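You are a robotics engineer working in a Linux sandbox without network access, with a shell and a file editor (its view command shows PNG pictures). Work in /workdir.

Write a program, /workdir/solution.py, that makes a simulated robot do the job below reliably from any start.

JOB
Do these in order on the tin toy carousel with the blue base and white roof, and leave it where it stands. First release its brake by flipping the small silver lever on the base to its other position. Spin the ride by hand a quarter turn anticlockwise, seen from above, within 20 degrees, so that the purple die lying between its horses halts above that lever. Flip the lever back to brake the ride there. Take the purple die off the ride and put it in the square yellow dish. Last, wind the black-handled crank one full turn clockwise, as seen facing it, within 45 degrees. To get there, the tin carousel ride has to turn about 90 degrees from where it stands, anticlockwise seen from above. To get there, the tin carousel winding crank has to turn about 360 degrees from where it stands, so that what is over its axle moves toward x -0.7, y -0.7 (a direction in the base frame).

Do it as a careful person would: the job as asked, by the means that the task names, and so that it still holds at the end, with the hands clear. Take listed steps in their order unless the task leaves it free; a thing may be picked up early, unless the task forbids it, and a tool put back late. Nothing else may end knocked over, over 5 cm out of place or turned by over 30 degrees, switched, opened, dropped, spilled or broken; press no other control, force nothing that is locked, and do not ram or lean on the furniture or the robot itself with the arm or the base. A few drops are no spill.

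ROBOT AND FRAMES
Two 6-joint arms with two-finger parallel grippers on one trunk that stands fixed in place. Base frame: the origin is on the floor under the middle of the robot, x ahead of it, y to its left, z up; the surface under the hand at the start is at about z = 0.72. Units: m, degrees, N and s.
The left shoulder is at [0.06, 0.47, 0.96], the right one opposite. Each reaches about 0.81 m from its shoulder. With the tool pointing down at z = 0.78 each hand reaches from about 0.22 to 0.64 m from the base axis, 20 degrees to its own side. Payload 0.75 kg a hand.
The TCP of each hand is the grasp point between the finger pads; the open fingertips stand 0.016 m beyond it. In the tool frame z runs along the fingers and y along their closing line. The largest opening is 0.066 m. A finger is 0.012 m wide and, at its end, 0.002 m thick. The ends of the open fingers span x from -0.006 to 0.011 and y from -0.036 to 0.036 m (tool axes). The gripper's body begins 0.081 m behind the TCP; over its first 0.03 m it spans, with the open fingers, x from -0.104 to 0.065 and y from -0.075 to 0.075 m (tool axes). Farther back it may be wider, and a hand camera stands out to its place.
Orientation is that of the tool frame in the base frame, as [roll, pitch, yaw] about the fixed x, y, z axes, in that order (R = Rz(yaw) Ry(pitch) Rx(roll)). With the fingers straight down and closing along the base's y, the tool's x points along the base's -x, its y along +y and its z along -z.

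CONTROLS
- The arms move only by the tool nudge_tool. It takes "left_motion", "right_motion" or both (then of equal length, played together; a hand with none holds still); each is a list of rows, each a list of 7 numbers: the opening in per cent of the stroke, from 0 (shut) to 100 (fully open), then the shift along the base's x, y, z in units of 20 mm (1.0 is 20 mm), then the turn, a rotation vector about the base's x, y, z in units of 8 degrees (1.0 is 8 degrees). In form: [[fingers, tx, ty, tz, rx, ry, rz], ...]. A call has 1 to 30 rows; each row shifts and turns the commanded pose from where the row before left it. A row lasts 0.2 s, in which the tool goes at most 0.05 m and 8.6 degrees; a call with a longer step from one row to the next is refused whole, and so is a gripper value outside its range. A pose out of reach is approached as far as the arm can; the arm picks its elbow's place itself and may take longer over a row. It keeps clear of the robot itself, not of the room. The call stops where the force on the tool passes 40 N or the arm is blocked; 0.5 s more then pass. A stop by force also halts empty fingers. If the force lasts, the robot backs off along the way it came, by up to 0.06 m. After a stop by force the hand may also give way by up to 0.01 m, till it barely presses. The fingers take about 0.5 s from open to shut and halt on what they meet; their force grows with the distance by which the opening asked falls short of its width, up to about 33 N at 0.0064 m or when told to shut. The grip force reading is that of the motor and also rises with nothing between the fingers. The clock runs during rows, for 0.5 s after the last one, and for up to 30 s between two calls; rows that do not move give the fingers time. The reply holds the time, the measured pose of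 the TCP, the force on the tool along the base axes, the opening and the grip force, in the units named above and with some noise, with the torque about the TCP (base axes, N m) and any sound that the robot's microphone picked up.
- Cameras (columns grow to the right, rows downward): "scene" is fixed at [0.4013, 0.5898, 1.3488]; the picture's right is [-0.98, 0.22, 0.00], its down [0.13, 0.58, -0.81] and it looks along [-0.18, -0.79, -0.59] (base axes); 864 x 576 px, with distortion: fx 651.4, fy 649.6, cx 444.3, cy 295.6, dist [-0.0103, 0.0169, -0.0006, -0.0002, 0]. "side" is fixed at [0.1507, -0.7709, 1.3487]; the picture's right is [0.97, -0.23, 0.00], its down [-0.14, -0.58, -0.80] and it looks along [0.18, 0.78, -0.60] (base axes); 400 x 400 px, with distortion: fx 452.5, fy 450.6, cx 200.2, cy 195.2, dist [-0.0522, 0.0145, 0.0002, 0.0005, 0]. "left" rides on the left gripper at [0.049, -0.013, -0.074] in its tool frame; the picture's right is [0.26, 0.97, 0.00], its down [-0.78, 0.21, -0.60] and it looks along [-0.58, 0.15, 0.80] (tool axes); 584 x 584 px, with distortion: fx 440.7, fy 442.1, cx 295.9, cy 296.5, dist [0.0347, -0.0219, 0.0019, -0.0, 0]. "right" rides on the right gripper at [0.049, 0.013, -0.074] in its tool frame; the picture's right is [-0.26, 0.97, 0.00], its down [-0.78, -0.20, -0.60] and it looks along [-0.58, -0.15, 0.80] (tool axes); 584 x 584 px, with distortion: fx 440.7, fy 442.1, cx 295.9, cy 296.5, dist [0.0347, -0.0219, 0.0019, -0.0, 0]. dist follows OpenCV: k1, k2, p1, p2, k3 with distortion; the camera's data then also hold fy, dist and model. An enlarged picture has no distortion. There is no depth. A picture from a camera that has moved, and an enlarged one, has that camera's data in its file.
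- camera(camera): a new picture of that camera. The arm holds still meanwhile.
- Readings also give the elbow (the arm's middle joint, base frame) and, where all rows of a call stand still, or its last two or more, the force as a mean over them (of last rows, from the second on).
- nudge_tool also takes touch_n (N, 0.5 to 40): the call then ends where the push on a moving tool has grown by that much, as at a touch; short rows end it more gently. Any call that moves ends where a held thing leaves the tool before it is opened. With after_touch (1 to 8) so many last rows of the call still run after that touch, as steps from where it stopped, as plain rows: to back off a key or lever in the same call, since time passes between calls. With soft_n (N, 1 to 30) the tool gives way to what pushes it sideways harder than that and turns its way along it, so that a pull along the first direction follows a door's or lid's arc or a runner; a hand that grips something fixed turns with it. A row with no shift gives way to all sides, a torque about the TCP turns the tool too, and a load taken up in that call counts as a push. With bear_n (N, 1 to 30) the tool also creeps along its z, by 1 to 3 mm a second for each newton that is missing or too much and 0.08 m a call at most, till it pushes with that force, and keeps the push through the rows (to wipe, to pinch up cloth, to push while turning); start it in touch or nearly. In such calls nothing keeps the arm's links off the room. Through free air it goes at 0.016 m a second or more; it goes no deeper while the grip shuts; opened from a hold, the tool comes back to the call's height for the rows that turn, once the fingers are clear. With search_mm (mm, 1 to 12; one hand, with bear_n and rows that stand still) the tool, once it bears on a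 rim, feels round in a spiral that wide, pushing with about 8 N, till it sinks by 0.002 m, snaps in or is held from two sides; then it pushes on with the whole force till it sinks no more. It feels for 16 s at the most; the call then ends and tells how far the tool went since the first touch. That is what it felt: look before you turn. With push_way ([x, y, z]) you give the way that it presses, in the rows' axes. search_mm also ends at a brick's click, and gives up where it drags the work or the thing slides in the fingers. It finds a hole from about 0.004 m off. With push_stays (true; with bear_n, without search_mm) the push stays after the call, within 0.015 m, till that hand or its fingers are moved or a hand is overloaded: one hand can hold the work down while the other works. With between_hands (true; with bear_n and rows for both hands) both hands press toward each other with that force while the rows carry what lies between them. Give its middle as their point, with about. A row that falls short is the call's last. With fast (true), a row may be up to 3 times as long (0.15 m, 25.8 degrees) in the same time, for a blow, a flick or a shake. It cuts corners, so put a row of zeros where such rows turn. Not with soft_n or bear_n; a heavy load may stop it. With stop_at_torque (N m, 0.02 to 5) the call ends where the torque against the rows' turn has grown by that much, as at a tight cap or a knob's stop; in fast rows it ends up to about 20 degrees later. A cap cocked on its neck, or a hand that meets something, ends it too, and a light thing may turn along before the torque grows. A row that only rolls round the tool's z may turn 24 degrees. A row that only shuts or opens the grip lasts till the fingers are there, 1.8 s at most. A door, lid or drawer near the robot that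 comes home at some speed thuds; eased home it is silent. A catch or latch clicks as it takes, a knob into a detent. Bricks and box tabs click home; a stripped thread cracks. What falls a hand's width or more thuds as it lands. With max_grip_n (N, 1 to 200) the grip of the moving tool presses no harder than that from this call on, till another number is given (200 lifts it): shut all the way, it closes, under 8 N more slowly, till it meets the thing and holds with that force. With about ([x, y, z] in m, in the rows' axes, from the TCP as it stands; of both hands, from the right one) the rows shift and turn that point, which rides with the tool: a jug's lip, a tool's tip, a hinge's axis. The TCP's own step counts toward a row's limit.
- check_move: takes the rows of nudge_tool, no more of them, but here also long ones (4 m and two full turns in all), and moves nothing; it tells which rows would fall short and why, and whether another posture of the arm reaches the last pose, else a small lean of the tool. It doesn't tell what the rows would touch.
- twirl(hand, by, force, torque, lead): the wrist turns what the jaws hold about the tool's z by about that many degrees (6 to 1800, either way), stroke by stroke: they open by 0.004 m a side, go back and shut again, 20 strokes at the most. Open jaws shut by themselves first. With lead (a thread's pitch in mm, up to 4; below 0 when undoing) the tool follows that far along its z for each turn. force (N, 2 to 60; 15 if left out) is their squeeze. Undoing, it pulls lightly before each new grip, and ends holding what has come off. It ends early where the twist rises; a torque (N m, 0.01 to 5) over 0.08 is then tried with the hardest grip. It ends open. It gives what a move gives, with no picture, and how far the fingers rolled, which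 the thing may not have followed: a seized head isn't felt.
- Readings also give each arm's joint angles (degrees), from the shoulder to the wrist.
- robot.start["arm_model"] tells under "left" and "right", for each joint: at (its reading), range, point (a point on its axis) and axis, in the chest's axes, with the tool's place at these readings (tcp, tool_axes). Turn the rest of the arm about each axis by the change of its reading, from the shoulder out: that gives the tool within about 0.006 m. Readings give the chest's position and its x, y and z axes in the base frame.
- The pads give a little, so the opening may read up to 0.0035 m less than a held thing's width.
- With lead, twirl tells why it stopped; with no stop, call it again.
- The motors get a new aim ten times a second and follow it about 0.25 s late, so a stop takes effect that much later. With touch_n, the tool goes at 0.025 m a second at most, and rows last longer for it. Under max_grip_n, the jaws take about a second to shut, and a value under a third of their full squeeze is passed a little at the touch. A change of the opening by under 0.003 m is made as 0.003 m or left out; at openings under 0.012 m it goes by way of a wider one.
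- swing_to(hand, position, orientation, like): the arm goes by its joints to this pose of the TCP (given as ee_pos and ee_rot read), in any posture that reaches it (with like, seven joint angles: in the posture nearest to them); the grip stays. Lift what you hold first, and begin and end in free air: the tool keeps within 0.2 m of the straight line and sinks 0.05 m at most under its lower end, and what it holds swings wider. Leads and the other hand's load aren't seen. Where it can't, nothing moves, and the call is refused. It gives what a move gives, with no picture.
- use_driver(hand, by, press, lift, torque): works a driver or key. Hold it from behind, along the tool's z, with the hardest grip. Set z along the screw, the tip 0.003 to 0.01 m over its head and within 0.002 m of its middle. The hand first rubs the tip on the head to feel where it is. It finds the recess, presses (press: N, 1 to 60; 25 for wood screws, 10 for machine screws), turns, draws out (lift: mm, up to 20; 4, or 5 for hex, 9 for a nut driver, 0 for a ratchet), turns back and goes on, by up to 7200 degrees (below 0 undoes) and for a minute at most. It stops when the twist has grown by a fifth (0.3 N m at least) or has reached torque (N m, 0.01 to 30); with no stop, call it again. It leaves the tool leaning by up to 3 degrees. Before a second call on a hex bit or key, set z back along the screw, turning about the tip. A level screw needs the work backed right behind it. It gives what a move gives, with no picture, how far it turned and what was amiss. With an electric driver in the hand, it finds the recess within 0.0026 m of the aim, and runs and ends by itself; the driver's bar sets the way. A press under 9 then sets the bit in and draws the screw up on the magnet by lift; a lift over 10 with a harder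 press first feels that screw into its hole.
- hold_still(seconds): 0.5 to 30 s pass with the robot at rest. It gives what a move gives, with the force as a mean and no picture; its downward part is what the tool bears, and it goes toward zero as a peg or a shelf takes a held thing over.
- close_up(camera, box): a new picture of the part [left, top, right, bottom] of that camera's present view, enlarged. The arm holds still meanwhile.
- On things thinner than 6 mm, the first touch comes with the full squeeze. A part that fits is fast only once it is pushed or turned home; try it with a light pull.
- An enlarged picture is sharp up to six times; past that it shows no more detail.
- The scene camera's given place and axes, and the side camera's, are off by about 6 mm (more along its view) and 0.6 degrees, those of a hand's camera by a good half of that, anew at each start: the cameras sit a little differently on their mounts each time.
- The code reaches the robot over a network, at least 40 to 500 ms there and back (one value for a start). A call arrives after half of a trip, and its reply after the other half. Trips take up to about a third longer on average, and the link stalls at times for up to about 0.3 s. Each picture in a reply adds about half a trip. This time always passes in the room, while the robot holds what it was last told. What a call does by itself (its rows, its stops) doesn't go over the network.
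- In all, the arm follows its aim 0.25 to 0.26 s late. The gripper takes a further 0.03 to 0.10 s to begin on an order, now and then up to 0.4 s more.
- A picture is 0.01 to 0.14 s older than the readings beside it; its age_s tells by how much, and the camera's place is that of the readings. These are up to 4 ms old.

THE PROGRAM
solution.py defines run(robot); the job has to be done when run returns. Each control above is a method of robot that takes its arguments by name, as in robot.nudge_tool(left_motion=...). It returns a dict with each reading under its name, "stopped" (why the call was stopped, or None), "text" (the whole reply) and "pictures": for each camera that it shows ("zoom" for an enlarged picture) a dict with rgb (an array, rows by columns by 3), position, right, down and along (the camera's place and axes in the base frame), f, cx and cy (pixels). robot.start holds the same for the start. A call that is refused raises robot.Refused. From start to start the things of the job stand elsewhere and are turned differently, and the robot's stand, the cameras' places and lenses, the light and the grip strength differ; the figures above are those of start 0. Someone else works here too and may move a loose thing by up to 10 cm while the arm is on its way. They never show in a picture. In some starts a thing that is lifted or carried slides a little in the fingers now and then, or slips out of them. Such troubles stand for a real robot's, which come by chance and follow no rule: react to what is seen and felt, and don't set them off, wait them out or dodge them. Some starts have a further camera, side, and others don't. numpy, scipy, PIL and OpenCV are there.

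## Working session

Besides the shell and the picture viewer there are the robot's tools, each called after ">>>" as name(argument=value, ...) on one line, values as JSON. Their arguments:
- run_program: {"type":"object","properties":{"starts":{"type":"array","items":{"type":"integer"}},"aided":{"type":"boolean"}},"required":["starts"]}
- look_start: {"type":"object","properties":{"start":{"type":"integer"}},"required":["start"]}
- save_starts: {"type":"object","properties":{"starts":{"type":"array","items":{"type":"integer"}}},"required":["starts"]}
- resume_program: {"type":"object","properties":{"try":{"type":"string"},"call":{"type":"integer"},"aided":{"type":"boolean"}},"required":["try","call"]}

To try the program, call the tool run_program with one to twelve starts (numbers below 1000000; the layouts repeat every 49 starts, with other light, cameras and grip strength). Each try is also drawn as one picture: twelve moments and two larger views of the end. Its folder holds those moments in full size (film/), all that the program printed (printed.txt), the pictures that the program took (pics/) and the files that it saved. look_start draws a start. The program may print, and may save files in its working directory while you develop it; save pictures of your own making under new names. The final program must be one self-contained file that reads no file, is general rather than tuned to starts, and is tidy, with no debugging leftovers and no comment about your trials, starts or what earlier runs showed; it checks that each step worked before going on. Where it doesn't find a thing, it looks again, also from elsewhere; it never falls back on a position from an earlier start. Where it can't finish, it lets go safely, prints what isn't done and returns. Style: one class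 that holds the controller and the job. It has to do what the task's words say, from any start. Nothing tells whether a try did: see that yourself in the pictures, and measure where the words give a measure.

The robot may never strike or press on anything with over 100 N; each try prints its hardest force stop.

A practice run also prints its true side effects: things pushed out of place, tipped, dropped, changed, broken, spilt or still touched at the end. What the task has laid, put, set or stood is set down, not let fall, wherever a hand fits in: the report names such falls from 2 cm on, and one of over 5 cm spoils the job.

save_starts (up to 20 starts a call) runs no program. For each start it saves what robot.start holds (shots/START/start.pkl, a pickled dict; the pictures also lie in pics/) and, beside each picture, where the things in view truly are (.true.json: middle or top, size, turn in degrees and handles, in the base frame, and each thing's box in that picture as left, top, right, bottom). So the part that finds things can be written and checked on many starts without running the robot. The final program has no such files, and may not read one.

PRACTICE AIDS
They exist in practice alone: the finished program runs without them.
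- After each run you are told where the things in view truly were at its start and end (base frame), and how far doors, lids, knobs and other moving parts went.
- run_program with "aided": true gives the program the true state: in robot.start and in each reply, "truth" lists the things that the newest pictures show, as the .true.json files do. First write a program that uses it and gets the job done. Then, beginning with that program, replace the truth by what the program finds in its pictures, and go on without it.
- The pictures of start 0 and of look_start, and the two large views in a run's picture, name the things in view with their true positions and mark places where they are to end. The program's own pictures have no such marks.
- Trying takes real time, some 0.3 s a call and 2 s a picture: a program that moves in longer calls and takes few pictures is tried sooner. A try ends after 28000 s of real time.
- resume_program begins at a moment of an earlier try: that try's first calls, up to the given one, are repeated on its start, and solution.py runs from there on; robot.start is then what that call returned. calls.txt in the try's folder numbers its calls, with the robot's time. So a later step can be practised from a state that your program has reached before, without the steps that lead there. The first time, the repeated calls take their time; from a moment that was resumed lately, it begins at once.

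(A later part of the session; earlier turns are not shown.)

```bash
cd /workdir; ls; ls dev; ls runs; wc -l dev/*.py; cat dev/xcore.py dev/kin.py dev/xj.py
```

```text
dev
pics
runs
shots
solution.py
start0
e1.py
e2.py
e3.py
fitted.pkl
kin.py
lib.py
m1.png
m2.png
m3.png
mont.py
o.png
o2.png
summ.py
t1.py
t10.py
t10b.py
t2.py
t3.py
t4.py
t5.py
t6.py
t7.py
t8.py
t9.py
vis0.py
vlog.py
xcore.py
xj.py
003_start18
004_start18
005_start18
005_start4
006_start0
006_start11
006_start2
   15 dev/e1.py
   25 dev/e2.py
   27 dev/e3.py
   32 dev/kin.py
   42 dev/lib.py
   15 dev/mont.py
   13 dev/summ.py
   15 dev/t1.py
   19 dev/t10.py
   16 dev/t10b.py
   15 dev/t2.py
   18 dev/t3.py
   15 dev/t4.py
   22 dev/t5.py
   26 dev/t6.py
   21 dev/t7.py
   36 dev/t8.py
   29 dev/t9.py
  154 dev/vis0.py
    9 dev/vlog.py
   66 dev/xcore.py
   27 dev/xj.py
  657 total
import pickle, json, numpy as np, cv2
from scipy.spatial.transform import Rotation as Rot, Slerp
np.set_printoptions(precision=4,suppress=True,linewidth=160)
def tool(az,pitch,cam_up=True,roll=0):
    a,p=np.radians([az,pitch])
    z=np.array([np.cos(p)*np.cos(a),np.cos(p)*np.sin(a),-np.sin(p)])
    x=np.array([np.sin(p)*np.cos(a),np.sin(p)*np.sin(a),np.cos(p)])
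    if not cam_up: x=-x
    R=np.c_[x,np.cross(z,x),z]
    return R@Rot.from_euler('z',roll,degrees=True).as_matrix()
def proj(p,X):
    d=(np.asarray(X,float)-p['position']); z=d@p['along']
    return np.array([p['cx']+p['f']*(d@p['right'])/z,p['cy']+p['f']*(d@p['down'])/z]),z
class X:
    def __init__(s,robot):
        s.r=robot; s.last=robot.start; s.log=[]
        s.cmd={h:s.pose(h) for h in('left','right')}
        s.grip={h:100*min(1,robot.start[h+'_gripper_width']/0.066) for h in('left','right')}
        s.tr={}
        s.note(robot.start)
    def note(s,r):
        for t in r.get('truth',[]): s.tr[t['name']]=t
        if 'left_ee_pos' in r: s.last=r
    def pose(s,h):
        return np.array(s.last[h+'_ee_pos']),Rot.from_euler('xyz',s.last[h+'_ee_rot'],degrees=True).as_matrix()
    def state(s):
        return 'lever %.1f ride %.1f crank %.1f c %s die %s'%(s.tr['tin carousel brake lever']['now'],s.tr['tin carousel ride']['now'],s.tr['tin carousel winding crank']['now'],s.tr['tin carousel ride']['centre'],s.tr['game die']['centre'])
    def show(s,h,tag=''):
        p,R=s.pose(h); cp,cR=s.cmd[h]
        print('%-8s'%tag,h[0],'t%.1f'%s.last['time_s'],'p',p,'err mm',((p-cp)*1000).round(1),'deg',np.degrees(Rot.from_matrix(R@cR.T).as_rotvec()).round(1),'F',s.last[h+'_force'],'w',s.last[h+'_gripper_width'],s.last[h+'_grip_force'],'q',s.last[h+'_joint angles'],s.last['stopped'] or '', s.last.get('sound',''))
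    def path(s,h,poses,g=None,tag='',**kw):
        if g is not None: s.grip[h]=g
        rows=[]; p,R=s.cmd[h]
        for q,Q in poses:
            rows.append([s.grip[h],*((q-p)/0.02),*(np.degrees(Rot.from_matrix(Q@R.T).as_rotvec())/8)]); p,R=q,Q
        rows=[[float(v) for v in r] for r in rows]
        for i in range(0,len(rows),30):
            r=s.r.nudge_tool(**{h+'_motion':rows[i:i+30]},**kw); s.note(r)
            if r['stopped']: break
        s.cmd[h]=(p,R)
        s.show(h,tag)
        if r['stopped']: print(r['text'])
        return r
    def go(s,h,p=None,R=None,step=0.03,ang=7,g=None,tag='',still=0,**kw):
        p0,R0=s.cmd[h]
        p=p0 if p is None else np.array(p,float); R=R0 if R is None else R
        rv=Rot.from_matrix(R@R0.T).as_rotvec()
        n=max(1,int(np.ceil(max(np.linalg.norm(p-p0)/step,np.degrees(np.linalg.norm(rv))/ang))))
        return s.path(h,[(p0+(p-p0)*k/n,Rot.from_rotvec(rv*k/n).as_matrix()@R0) for k in range(1,n+1)]+[(p,R)]*still,g,tag,**kw)
    def pic(s,cam,tag=''):
        r=s.r.camera(camera=cam); s.note(r)
        s.log.append(dict(tag=tag,cam=cam,pic=r['pictures'][cam],read={k:v for k,v in s.last.items() if k not in('pictures','text')},truth=r.get('truth')))
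        return r['pictures'][cam]
    def zoom(s,cam,P,R,tag=''):
        p=s.r.start['pictures'][cam]; H,W=p['rgb'].shape[:2]
        u,z=proj(p,P); k=R*p['f']/z
        box=[int(max(0,u[0]-k*W/H)),int(max(0,u[1]-k)),int(min(W,u[0]+k*W/H)),int(min(H,u[1]+k))]
        try: r=s.r.close_up(camera=cam,box=box)
        except s.r.Refused as e: print('refused',e); return
        s.note(r)
        s.log.append(dict(tag=tag,cam=cam,pic=r['pictures']['zoom'],read={k:v for k,v in s.last.items() if k not in('pictures','text')},truth=r.get('truth')))
    def save(s): pickle.dump(s.log,open('log.pkl','wb'))
def run(robot):
    x=X(robot)
    try: exp(x)
    finally: x.save()
import numpy as np
from scipy.spatial.transform import Rotation as Rot
class Kin:
    def __init__(s,start,h):
        m=start['arm_model'][h]
        C=np.array(start['chest axes']).T; o=np.array(start['chest position'])
        C=np.eye(3); o=np.array([0,0,0.96])
        s.idx=[0,1,3,4,5,6]
        s.at=np.radians(np.array(m['at'])[s.idx]); s.rng=np.radians(np.array(m['range'])[s.idx])
        s.pt=np.array(m['point'])[s.idx]@C.T+o; s.ax=np.array(m['axis'])[s.idx]@C.T
        s.ax/=np.linalg.norm(s.ax,axis=1,keepdims=True)
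        s.tcp=C@m['tcp']+o; s.R=Rot.from_matrix(C@np.array(m['tool_axes']).T).as_matrix()
    def fk(s,q,jac=False):
        R=np.eye(3); t=np.zeros(3); A=[];P=[]
        for a,p,d in zip(s.ax,s.pt,q-s.at):
            A.append(R@a); P.append(R@p+t)
            Q=Rot.from_rotvec(a*d).as_matrix()
            t=t+R@(p-Q@p); R=R@Q
        p=R@s.tcp+t
        if jac:
            A=np.array(A);P=np.array(P)
            return p,R@s.R,np.r_[np.cross(A,p-P).T,A.T],P
        return p,R@s.R
    def ik(s,p,R,q):
        q=np.array(q,float)
        for i in range(100):
            a,B,J,_=s.fk(q,True)
            e=np.r_[p-a,0.2*Rot.from_matrix(R@B.T).as_rotvec()]; J[3:]*=0.2
            if np.linalg.norm(e)<1e-6: break
            d=J.T@np.linalg.solve(J@J.T+1e-6*np.eye(6),e)
            q+=d*min(1,0.3/np.abs(d).max())
        return q,np.linalg.norm(e)
class XJ(X):
    def __init__(s,robot):
        X.__init__(s,robot)
        s.k={h:Kin(robot.start,h) for h in('left','right')}
        s.qc={h:s.q(h) for h in s.k}
        s.cmd={h:s.k[h].fk(s.qc[h]) for h in s.k}
        s.moves=[]
    def q(s,h): return np.radians(np.array(s.last[h+'_joint angles'])[[0,1,3,4,5,6]])
    def jgo(s,h,q,deg=6,tag='',still=0,g=None,**kw):
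        q0=s.qc[h]; d=np.abs(q-q0)
        n=max(1,int(np.ceil(np.degrees(d[:3].sum()*1.5+d[3:].sum())/deg/1.3)))
        while True:
            P=[s.k[h].fk(q0+(q-q0)*i/n) for i in range(n+1)]
            if all(np.linalg.norm(a[0]-b[0])<0.045 and Rot.from_matrix(a[1]@b[1].T).magnitude()<0.145 for a,b in zip(P,P[1:])): break
            n+=1
        r=s.path(h,P[1:]+[P[-1]]*still,g,tag,**kw); s.qc[h]=q
        extra=[k for k in r if k not in s.r.start and 'mean' not in k and 'allow' not in k and k!='truth']
        if extra: print('EXTRA',{k:r[k] for k in extra})
        s.moves.append(dict(h=h,tag=tag,qc=q,read={k:v for k,v in r.items() if k not in('pictures','text','truth')}))
    def solve(s,h,p,R,seed):
        return s.k[h].ik(np.array(p),R,np.radians(seed))
    def save(s):
        X.save(s); pickle.dump(s.moves,open('moves.pkl','wb'))
def run(robot):
    x=XJ(robot)
    try: exp(x)
    finally: x.save()
```

```bash
cd /workdir/dev; cat lib.py vis0.py t5.py t6.py t8.py
```

```text
import pickle, json, glob, numpy as np, cv2
from scipy.spatial.transform import Rotation as Rot
def load_start(s): return pickle.load(open(f'/workdir/shots/{s}/start.pkl','rb'))
def truth(s):
    th={}
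    for f in glob.glob(f'/workdir/shots/{s}/pics/*.true.json'):
        for t in json.load(open(f))['things']: th[t['name']]=t
    return th
def load_pic(path):
    p=json.load(open(path.replace('.png','.json')))
    p={k:(np.array(v) if isinstance(v,list) else v) for k,v in p.items()}
    p['rgb']=cv2.imread(path)[:,:,::-1].copy()
    return p
def camR(p): return np.array([p['right'],p['down'],p['along']]).T
def proj(p,X):
    X=np.asarray(X,float)
    d=(X-p['position'])@camR(p)
    x=d[...,0]/d[...,2]; y=d[...,1]/d[...,2]
    if 'dist' in p:
        k1,k2,p1,p2,k3=p['dist']; r2=x*x+y*y; s=1+k1*r2+k2*r2*r2+k3*r2**3
        x,y=x*s+2*p1*x*y+p2*(r2+2*x*x), y*s+p1*(r2+2*y*y)+2*p2*x*y
    return np.stack([p['cx']+p['f']*x,p['cy']+p.get('fy',p['f'])*y],-1)
def ray(p,uv):
    uv=np.asarray(uv,float).reshape(-1,1,2)
    K=np.array([[p['f'],0,p['cx']],[0,p.get('fy',p['f']),p['cy']],[0,0,1]])
    n=cv2.undistortPoints(uv,K,np.array(p.get('dist',np.zeros(5)),float)).reshape(-1,2)
    d=np.c_[n,np.ones(len(n))]@camR(p).T
    return d/np.linalg.norm(d,axis=1,keepdims=True)
def onz(p,uv,z):
    d=ray(p,uv); return p['position']+d*((z-p['position'][2])/d[:,2])[:,None]
def circ(c,r,z,n=72,a0=0):
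    a=a0+np.linspace(0,2*np.pi,n+1)
    return np.c_[c[0]+r*np.cos(a),c[1]+r*np.sin(a),np.full(n+1,z)]
def draw(im,p,X,col,s=1,closed=False):
    u=(proj(p,X)+0.5)*s-0.5
    cv2.polylines(im,[np.round(u*16).astype(np.int32)],closed,col,1,cv2.LINE_AA,4)
def mont(ims,cols,w=None):
    if w: ims=[cv2.resize(i,(w,int(i.shape[0]*w/i.shape[1])),interpolation=cv2.INTER_AREA) for i in ims]
    H=max(i.shape[0] for i in ims); W=max(i.shape[1] for i in ims)
    ims=[np.pad(i,((0,H-i.shape[0]),(0,W-i.shape[1]),(0,0))) for i in ims]
    while len(ims)%cols: ims.append(np.zeros_like(ims[0]))
    return np.vstack([np.hstack(ims[i:i+cols]) for i in range(0,len(ims),cols)])
import cv2, numpy as np
from scipy.optimize import least_squares
from scipy.spatial import ConvexHull
from scipy.spatial.transform import Rotation as Rot

def ring(r,z,n,phase=0.):
    a=np.radians(phase)+np.arange(n)*2*np.pi/n
    return np.c_[r*np.cos(a),r*np.sin(a),np.full(n,z)]
def prism(r,z0,z1,n,phase=0.,r1=None):
    return np.r_[ring(r,z0,n,phase),ring(r if r1 is None else r1,z1,n,phase)]
def view_of(p):
    K=np.array([[p['f'],0,p['cx']],[0,p.get('fy',p['f']),p['cy']],[0,0,1.]])
    rgb=np.ascontiguousarray(p['rgb'])
    if 'dist' in p:
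        m=cv2.initUndistortRectifyMap(K,np.array(p['dist'],float),None,K,rgb.shape[1::-1],cv2.CV_32FC1)
        rgb=cv2.remap(rgb,*m,cv2.INTER_LINEAR,borderMode=cv2.BORDER_REPLICATE)
    f=cv2.GaussianBlur(rgb.astype(np.float32),(0,0),0.8)
    r,g,b=cv2.split(f); top=f.max(2)+15; low=f.min(2)
    maps=dict(red=np.clip((r-np.maximum(g,b))/top-0.15,0,.35)/.35,
      yellow=np.clip((np.minimum(r,g)-b)/top-0.15,0,.35)/.35,
      blue=np.clip(np.minimum(b-r,2.5*(b-g))/top-0.1,0,.35)/.35,
      purple=np.clip(np.minimum(1.8*(r-g),b-g)/top-0.05,0,.3)/.3,
      white=np.clip((2*low-top)/120,0,1),
      dark=np.clip(1.6-np.log(top/35)-2.5*(top-15-low)/top,0,1.5))
    T=np.eye(4); T[:3,:3]=Rot.from_matrix(np.array([p['right'],p['down'],p['along']]).T).as_matrix(); T[:3,3]=p['position']
    return dict(K=K,rgb=rgb,maps=maps,pose=T,f=f)
def apply(T,X): return X@T[:3,:3].T+T[:3,3]
def pix(K,X): 
    return X[...,:2]/np.maximum(X[...,2:],1e-4)*[K[0,0],K[1,1]]+K[:2,2]
def sample(m,uv):
    sh=uv.shape[:-1]; uv=uv.reshape(-1,2)
    from scipy.ndimage import map_coordinates
    return map_coordinates(m,[uv[:,1],uv[:,0]],order=1,mode='nearest').reshape(sh)
def hidden(X,hulls):
    """X in the camera frame"""
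    out=np.zeros(len(X),bool)
    for h in hulls:
        n,d=h.equations[:,:3],h.equations[:,3]
        s=X@n.T
        with np.errstate(divide='ignore',invalid='ignore'): t=-d/s
        lo=np.where(s<0,t,0).max(1).clip(0); hi=np.where(s>0,t,1).min(1).clip(None,1-0.003/np.linalg.norm(X,axis=1))
        out|=lo<hi
    return out
def outline(V,h,spacing):
    front=h.equations[:,3]>0
    I,J,W=[],[],[]
    for f,k in zip(*np.nonzero(front[:,None]&~front[h.neighbors])):
        i,j=np.delete(h.simplices[f],k)
        n=int(np.clip(round(np.linalg.norm(V[i]-V[j])/max(0.03,np.linalg.norm(V[i]))/spacing),1,30))
        I+=[i]*n; J+=[j]*n; W+=list((np.arange(n)+.5)/n)
    return np.array(I,int),np.array(J,int),np.array(W)[:,None]
def find_edges(view,parts,reach,spacing=0.015,blockers=()):
    """parts: list of (colour, vertices in camera frame)"""
    K=view['K']; H,Wd=view['rgb'].shape[:2]
    hulls=[ConvexHull(V) for _,V in parts]; bl=[ConvexHull(V) for V in blockers]
    res=[]
    steps=np.arange(-reach-4,reach+4.1,1.)
    for k,(col,V) in enumerate(parts):
        if col is None: continue
        i,j,w=outline(V,hulls[k],spacing)
        X=V[i]*(1-w)+V[j]*w; uv=pix(K,X)
        ok=(X[:,2]>0.02)&(uv>5).all(1)&(uv<[Wd-6,H-6]).all(1)
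        ok&=~hidden(X,hulls[:k]+hulls[k+1:]+bl)
        i,j,w,X,uv=i[ok],j[ok],w[ok],X[ok],uv[ok]
        if not len(X): continue
        pn=np.cross(V[i],V[j]); pn*=-np.sign(pn@V.mean(0))[:,None]
        n=pn[:,:2]/np.linalg.norm(pn[:,:2],axis=1,keepdims=True)
        prof=sample(view['maps'][col],uv[:,None]+steps[None,:,None]*n[:,None])
        cs=np.cumsum(np.pad(prof,((0,0),(1,0))),1)
        L=len(steps)
        ins=(cs[:,4:L-4]-cs[:,:L-8])/4; out=(cs[:,9:]-cs[:,5:L-3])/4
        con=ins-out
        b=np.argmax(con*(1-0.3*np.abs(steps[4:-4])/reach),1); r=np.arange(len(b))
        good=(con[r,b]>0.35)
        win=prof[r[:,None],b[:,None]+np.arange(9)]
        hi,lo=win[:,:2].mean(1,keepdims=True),win[:,-2:].mean(1,keepdims=True)
        off=steps[4:-4][b]-4.5+np.clip((win-lo)/np.maximum(hi-lo,1e-3),0,1).sum(1)
        res.append(dict(k=k,i=i[good],j=j[good],w=w[good],n=n[good],uv=(uv+off[:,None]*n)[good],tot=len(X)))
    return res
def edge_res(view,parts,E):
    out=[]
    for e in E:
        V=parts[e['k']][1]
        out.append(((pix(view['K'],V[e['i']]*(1-e['w'])+V[e['j']]*e['w'])-e['uv'])*e['n']).sum(1))
    return np.concatenate(out) if out else np.zeros(0)
def fit(view,build,x0,sigma,reaches=(30,16,8,5,4),blockers=(),prior=None,spacing=0.015):
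    x=np.array(x0,float); prior=x.copy() if prior is None else np.array(prior); sigma=np.array(sigma)
    for reach in reaches:
        E=find_edges(view,build(x),reach,spacing,blockers); s=max(1.,reach/5)
        for _ in range(5):
            r=edge_res(view,build(x),E)
            J=np.array([(edge_res(view,build(x+d),E)-r)/1e-3 for d in np.diag(sigma*1e-3)]).T
            w=1/(1+(r/s)**2)/(s*s*9)
            A=J.T@(J*w[:,None])+np.eye(len(x))
            x=x-sigma*np.linalg.solve(A,J.T@(w*r)+(x-prior)/sigma)
    r=edge_res(view,build(x),E)
    return x,E,r,np.linalg.inv(A)*np.outer(sigma,sigma)
def nudge(x,about):
    T=np.eye(4); R=Rot.from_rotvec(x[3:]).as_matrix(); T[:3,:3]=R; T[:3,3]=x[:3]+about-R@about; return T
def draw_parts(view,parts,E=None,s=1,im=None):
    if im is None: im=cv2.resize(view['rgb'][:,:,::-1],None,fx=s,fy=s,interpolation=cv2.INTER_CUBIC)
    hulls=[ConvexHull(V) for _,V in parts]
    for k,(col,V) in enumerate(parts):
        i,j,w=outline(V,hulls[k],0.004); X=V[i]*(1-w)+V[j]*w
        X=X[(X[:,2]>0.01)&~hidden(X,hulls[:k]+hulls[k+1:])]
        for u in ((pix(view['K'],X)+.5)*s-.5).round().astype(int):
            if 0<=u[0]<im.shape[1] and 0<=u[1]<im.shape[0]: im[u[1],u[0]]=(0,255,0) if col else (255,255,0)
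    for e in E or []:
        for u in (e['uv']+.5)*s-.5: cv2.circle(im,tuple(u.round().astype(int)),1,(255,0,255),-1)
    return im
def outline_points(view,parts,spacing=0.015,blockers=(),margin=0):
    K=view['K']; H,Wd=view['rgb'].shape[:2]
    hulls=[ConvexHull(V) for _,V in parts]; bl=[ConvexHull(V) for V in blockers]
    for k,(col,V) in enumerate(parts):
        if col is None: continue
        i,j,w=outline(V,hulls[k],spacing)
        X=V[i]*(1-w)+V[j]*w; uv=pix(K,X)
        ok=(X[:,2]>0.02)&(uv>5-margin).all(1)&(uv<[Wd-6+margin,H-6+margin]).all(1)
        ok&=~hidden(X,hulls[:k]+hulls[k+1:]+bl)
        if not ok.any(): continue
        i,j,w,X=i[ok],j[ok],w[ok],X[ok]
        pn=np.cross(V[i],V[j]); pn*=-np.sign(pn@V.mean(0))[:,None]
        yield k,col,i,j,w,X,pn[:,:2]/np.linalg.norm(pn[:,:2],axis=1,keepdims=True)
def search(view,parts,shifts,gap,blockers=(),spacing=0.03):
    """shifts in the camera frame"""
    score=np.zeros(len(shifts)); tot=0
    for k,col,i,j,w,X,n in outline_points(view,parts,spacing,blockers):
        m=cv2.GaussianBlur(view['maps'][col],(0,0),gap/2)
        uv=pix(view['K'],X[None]+shifts[:,None])
        score+=(sample(m,uv-gap*n)-sample(m,uv+gap*n)).clip(-.3,.8).sum(1); tot+=len(X)
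    return shifts[np.argmax(score)],score.max()/max(tot,1)
def grid(r,n): 
    return np.stack(np.meshgrid(*[np.linspace(-a,a,b) for a,b in zip(r,n)]),-1).reshape(-1,len(r))
def joint(items,D,sD,iters=4,reach=6):
    """items: dict(view,build(x,D),x,sigma,blockers)"""
    D=D.copy(); D00=D.copy()
    for it in range(iters):
        S=np.eye(len(D)); g=(D-D00)/sD; keep=[]; rs=[]
        for m in items:
            v,b,x,sg=m['view'],m['build'],m['x'],m['sigma']
            E=find_edges(v,b(x,D),reach,m.get('spacing',0.015),m.get('blockers',())); r=edge_res(v,b(x,D),E)
            if len(r)<10: keep.append(None); continue
            Jx=np.array([(edge_res(v,b(x+d,D),E)-r)/1e-3 for d in np.diag(sg*1e-3)]).T
            Jd=np.array([(edge_res(v,b(x,D+d),E)-r)/1e-3 for d in np.diag(sD*1e-3)]).T
            s=max(1,reach/5); w=1/(1+(r/s)**2)/(9*s*s)
            A=Jx.T@(Jx*w[:,None])+np.eye(len(x)); B=Jx.T@(Jd*w[:,None]); a=Jx.T@(w*r)+(x-m.get('prior',0))/sg
            Ai=np.linalg.inv(A)
            S+=Jd.T@(Jd*w[:,None])-B.T@Ai@B; g+=Jd.T@(w*r)-B.T@Ai@a; keep.append((Ai,a,B)); rs.append(r)
        d=-np.linalg.solve(S,g); D+=d*sD
        for m,k in zip(items,keep):
            if k: m['x']=m['x']-m['sigma']*(k[0]@(k[1]+k[2]@d))
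        print(it,'med',np.median(np.abs(np.concatenate(rs))).round(3),len(np.concatenate(rs)),(D*1000).round(2))
    print('sd',(np.sqrt(np.diag(np.linalg.inv(S)))*sD*1000).round(2))
    return D
from lib import *
from vis0 import *
np.set_printoptions(precision=4,suppress=True,linewidth=160)
# dims: Rdrum,Rrim,zrim0,Rdeck,Rroof,zr0,zr1,Rwhite,zapex,Rapex,Rcol
D0=np.array([0.124,0.1277,0.820,0.1145,0.125,0.958,0.972,0.121,1.03,0.01,0.014])
def model(D,c,ride=0):
    P=[('blue',prism(D[0],0.72,D[2],48)),('yellow',prism(D[1],D[2],0.826,48)),('red',prism(D[3],0.828,0.834,48)),
       ('red',prism(D[4],D[5],D[6],12,ride+15)),('white',prism(D[7],D[6],D[8],12,ride+15,D[9])),(None,prism(D[10],0.834,D[5],16))]
    return [(k,V+[c[0],c[1],0]) for k,V in P]
if __name__=='__main__':
  ims=[]
  for s in (0,1,5,6,18,22):
    st=load_start(s); c=truth(s)['tin carousel ride']['centre']
    v=view_of(st['pictures']['scene'])
    def build(x): 
        T=np.linalg.inv(nudge(x,v['pose'][:3,3])@v['pose']); return [(k,apply(T,V)) for k,V in model(D0,c)]
    x,E,r,C=fit(v,build,np.zeros(6),[0.006]*3+[0.01]*3,(12,8,5),spacing=0.008)
    print(s,x,len(r),np.median(np.abs(r)))
    im=draw_parts(v,build(x),None,2)
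    u=(pix(v['K'],build(x)[2][1].mean(0))*2).astype(int)
    ims.append(np.pad(im,((400,400),(400,400),(0,0)))[u[1]+20:u[1]+720,u[0]+80:u[0]+720])
  cv2.imwrite('o.png',mont(ims,3))
from lib import *
from vis0 import *
np.set_printoptions(precision=4,suppress=True,linewidth=160)
# xtip+, xtip-, thick, xbase+, xbase-, yin base, yout base, yin tip
F0=np.array([0.006,-0.006,0.002,0.03,-0.03,0.006,0.027,0.0])
def fingers(F,w):
    out=[]
    for s in (1,-1):
        P=[(x,s*(w/2+y),0.016) for x in F[:2] for y in (F[7],F[7]+F[2])]+[(x,s*(w/2+y),-0.047) for x in F[3:5] for y in F[5:7]]
        out.append(('dark',np.array(P)))
    return out
def mount(h):
    s=1 if h=='left' else -1
    T=np.eye(4); T[:3,:3]=Rot.from_matrix(np.array([[0.256*s,0.9667,0],[-0.7755,0.2055*s,-0.597],[-0.5775,0.153*s,0.802]]).T).as_matrix()
    T[:3,3]=[0.0488,-0.0127,-0.0734] if h=='left' else [0.0492,0.0133,-0.0735]
    return T
if __name__=='__main__':
  ims=[]
  for s in (0,6,12):
   for h in ('left','right'):
    st=load_start(s); v=view_of(st['pictures'][h]); M=np.linalg.inv(mount(h))
    build=lambda x:[(k,apply(M,V+x)) for k,V in fingers(F0,0.066)]
    x,E,r,C=fit(v,build,np.zeros(3),[0.003]*3,(25,12,8,5),spacing=0.015)
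    print(s,h,x*1000,len(r),np.median(np.abs(r)))
    ims.append(draw_parts(v,build(x),E,1))
  cv2.imwrite('o.png',mont(ims,3))
from lib import *
from vis0 import *
from t6 import fingers,mount
from t5 import model,D0
F=np.array([8.56,-1.01,2.,21.94,-22.17,5.42,27.42,-0.23])/1000
items=[]
for run in ('005_start4','005_start18'):
    log=pickle.load(open(f'/workdir/runs/{run}/log.pkl','rb'))
    c=[t for t in log[0]['truth'] if t['name']=='tin carousel ride'][0]['centre']
    off={'005_start4':[.0042,.0005,-.0025],'005_start18':[-.0084,.0017,.003]}[run]
    for e in log:
        h=e['cam']; v=view_of(e['pic']); M=np.linalg.inv(mount(h)); w=e['read'][h+'_gripper_width']
        bl=[apply(M,V+off) for k,V in fingers(F+[.002,-.002,.002,.008,-.004,0,.002,-.001],w)]
        tcp=np.array(e['read'][h+'_ee_pos'])
        def build(x,D,v=v,tcp=tcp,c=c):
            T=np.linalg.inv(nudge(x,tcp)@v['pose']); return [(k,apply(T,V)) for k,V in model(D,c)]
        sh,sc=search(v,build(np.zeros(6),D0),grid([.036]*3,[13,13,9]),6,bl)
        x0=np.r_[-v['pose'][:3,:3]@sh,0,0,0]; sg=np.array([.015]*3+[.07]*3)
        x,E,r,C=fit(v,lambda x:build(x,D0),x0,sg,(20,12,8,5),bl,np.zeros(6))
        items.append(dict(view=v,build=build,x=x,sigma=sg,blockers=bl,tag=e['tag'],off=off,tcp=tcp,R=Rot.from_euler('xyz',e['read'][h+'_ee_rot'],degrees=True).as_matrix(),C=C))
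n=len(items)
for s in range(39):
    st=load_start(s); c=truth(s)['tin carousel ride']['centre']
    v=view_of(st['pictures']['scene']); del v['f']
    def build(x,D,v=v,c=c): 
        T=np.linalg.inv(nudge(x,v['pose'][:3,3])@v['pose']); return [(k,apply(T,V)) for k,V in model(D,c)]
    sg=np.array([0.006]*3+[0.01]*3)
    x,E,r,C=fit(v,lambda x:build(x,D0),np.zeros(6),sg,(12,8,5),spacing=0.008)
    items.append(dict(view=v,build=build,x=x,sigma=sg,spacing=0.01))
sD=np.full(len(D0),.003); sD[1]=1e-5
D=joint(items,D0,sD,5,5)
for m in items[:n]:
    x=m['x']; T=nudge(x,m['tcp']); tip=m['tcp']+m['R']@m['off']
    print('%-6s'%m['tag'],'tcp err',((apply(T,tip)-m['tcp'])*1000).round(1),'rot',np.degrees(x[3:]).round(2),'sd',(np.sqrt(np.diag(m['C']))*[1000,1000,1000,57,57,57]).round(2))
cv2.imwrite('o.png',mont([draw_parts(m['view'],m['build'](m['x'],D)) for m in [items[i] for i in (0,1,3,5,6,13)]],3))
pickle.dump([dict(rgb=m['view']['rgb'],K=m['view']['K'],pose=nudge(m['x'],m['tcp'] if 'tcp' in m else m['view']['pose'][:3,3])@m['view']['pose']) for m in items],open('fitted.pkl','wb'))
```

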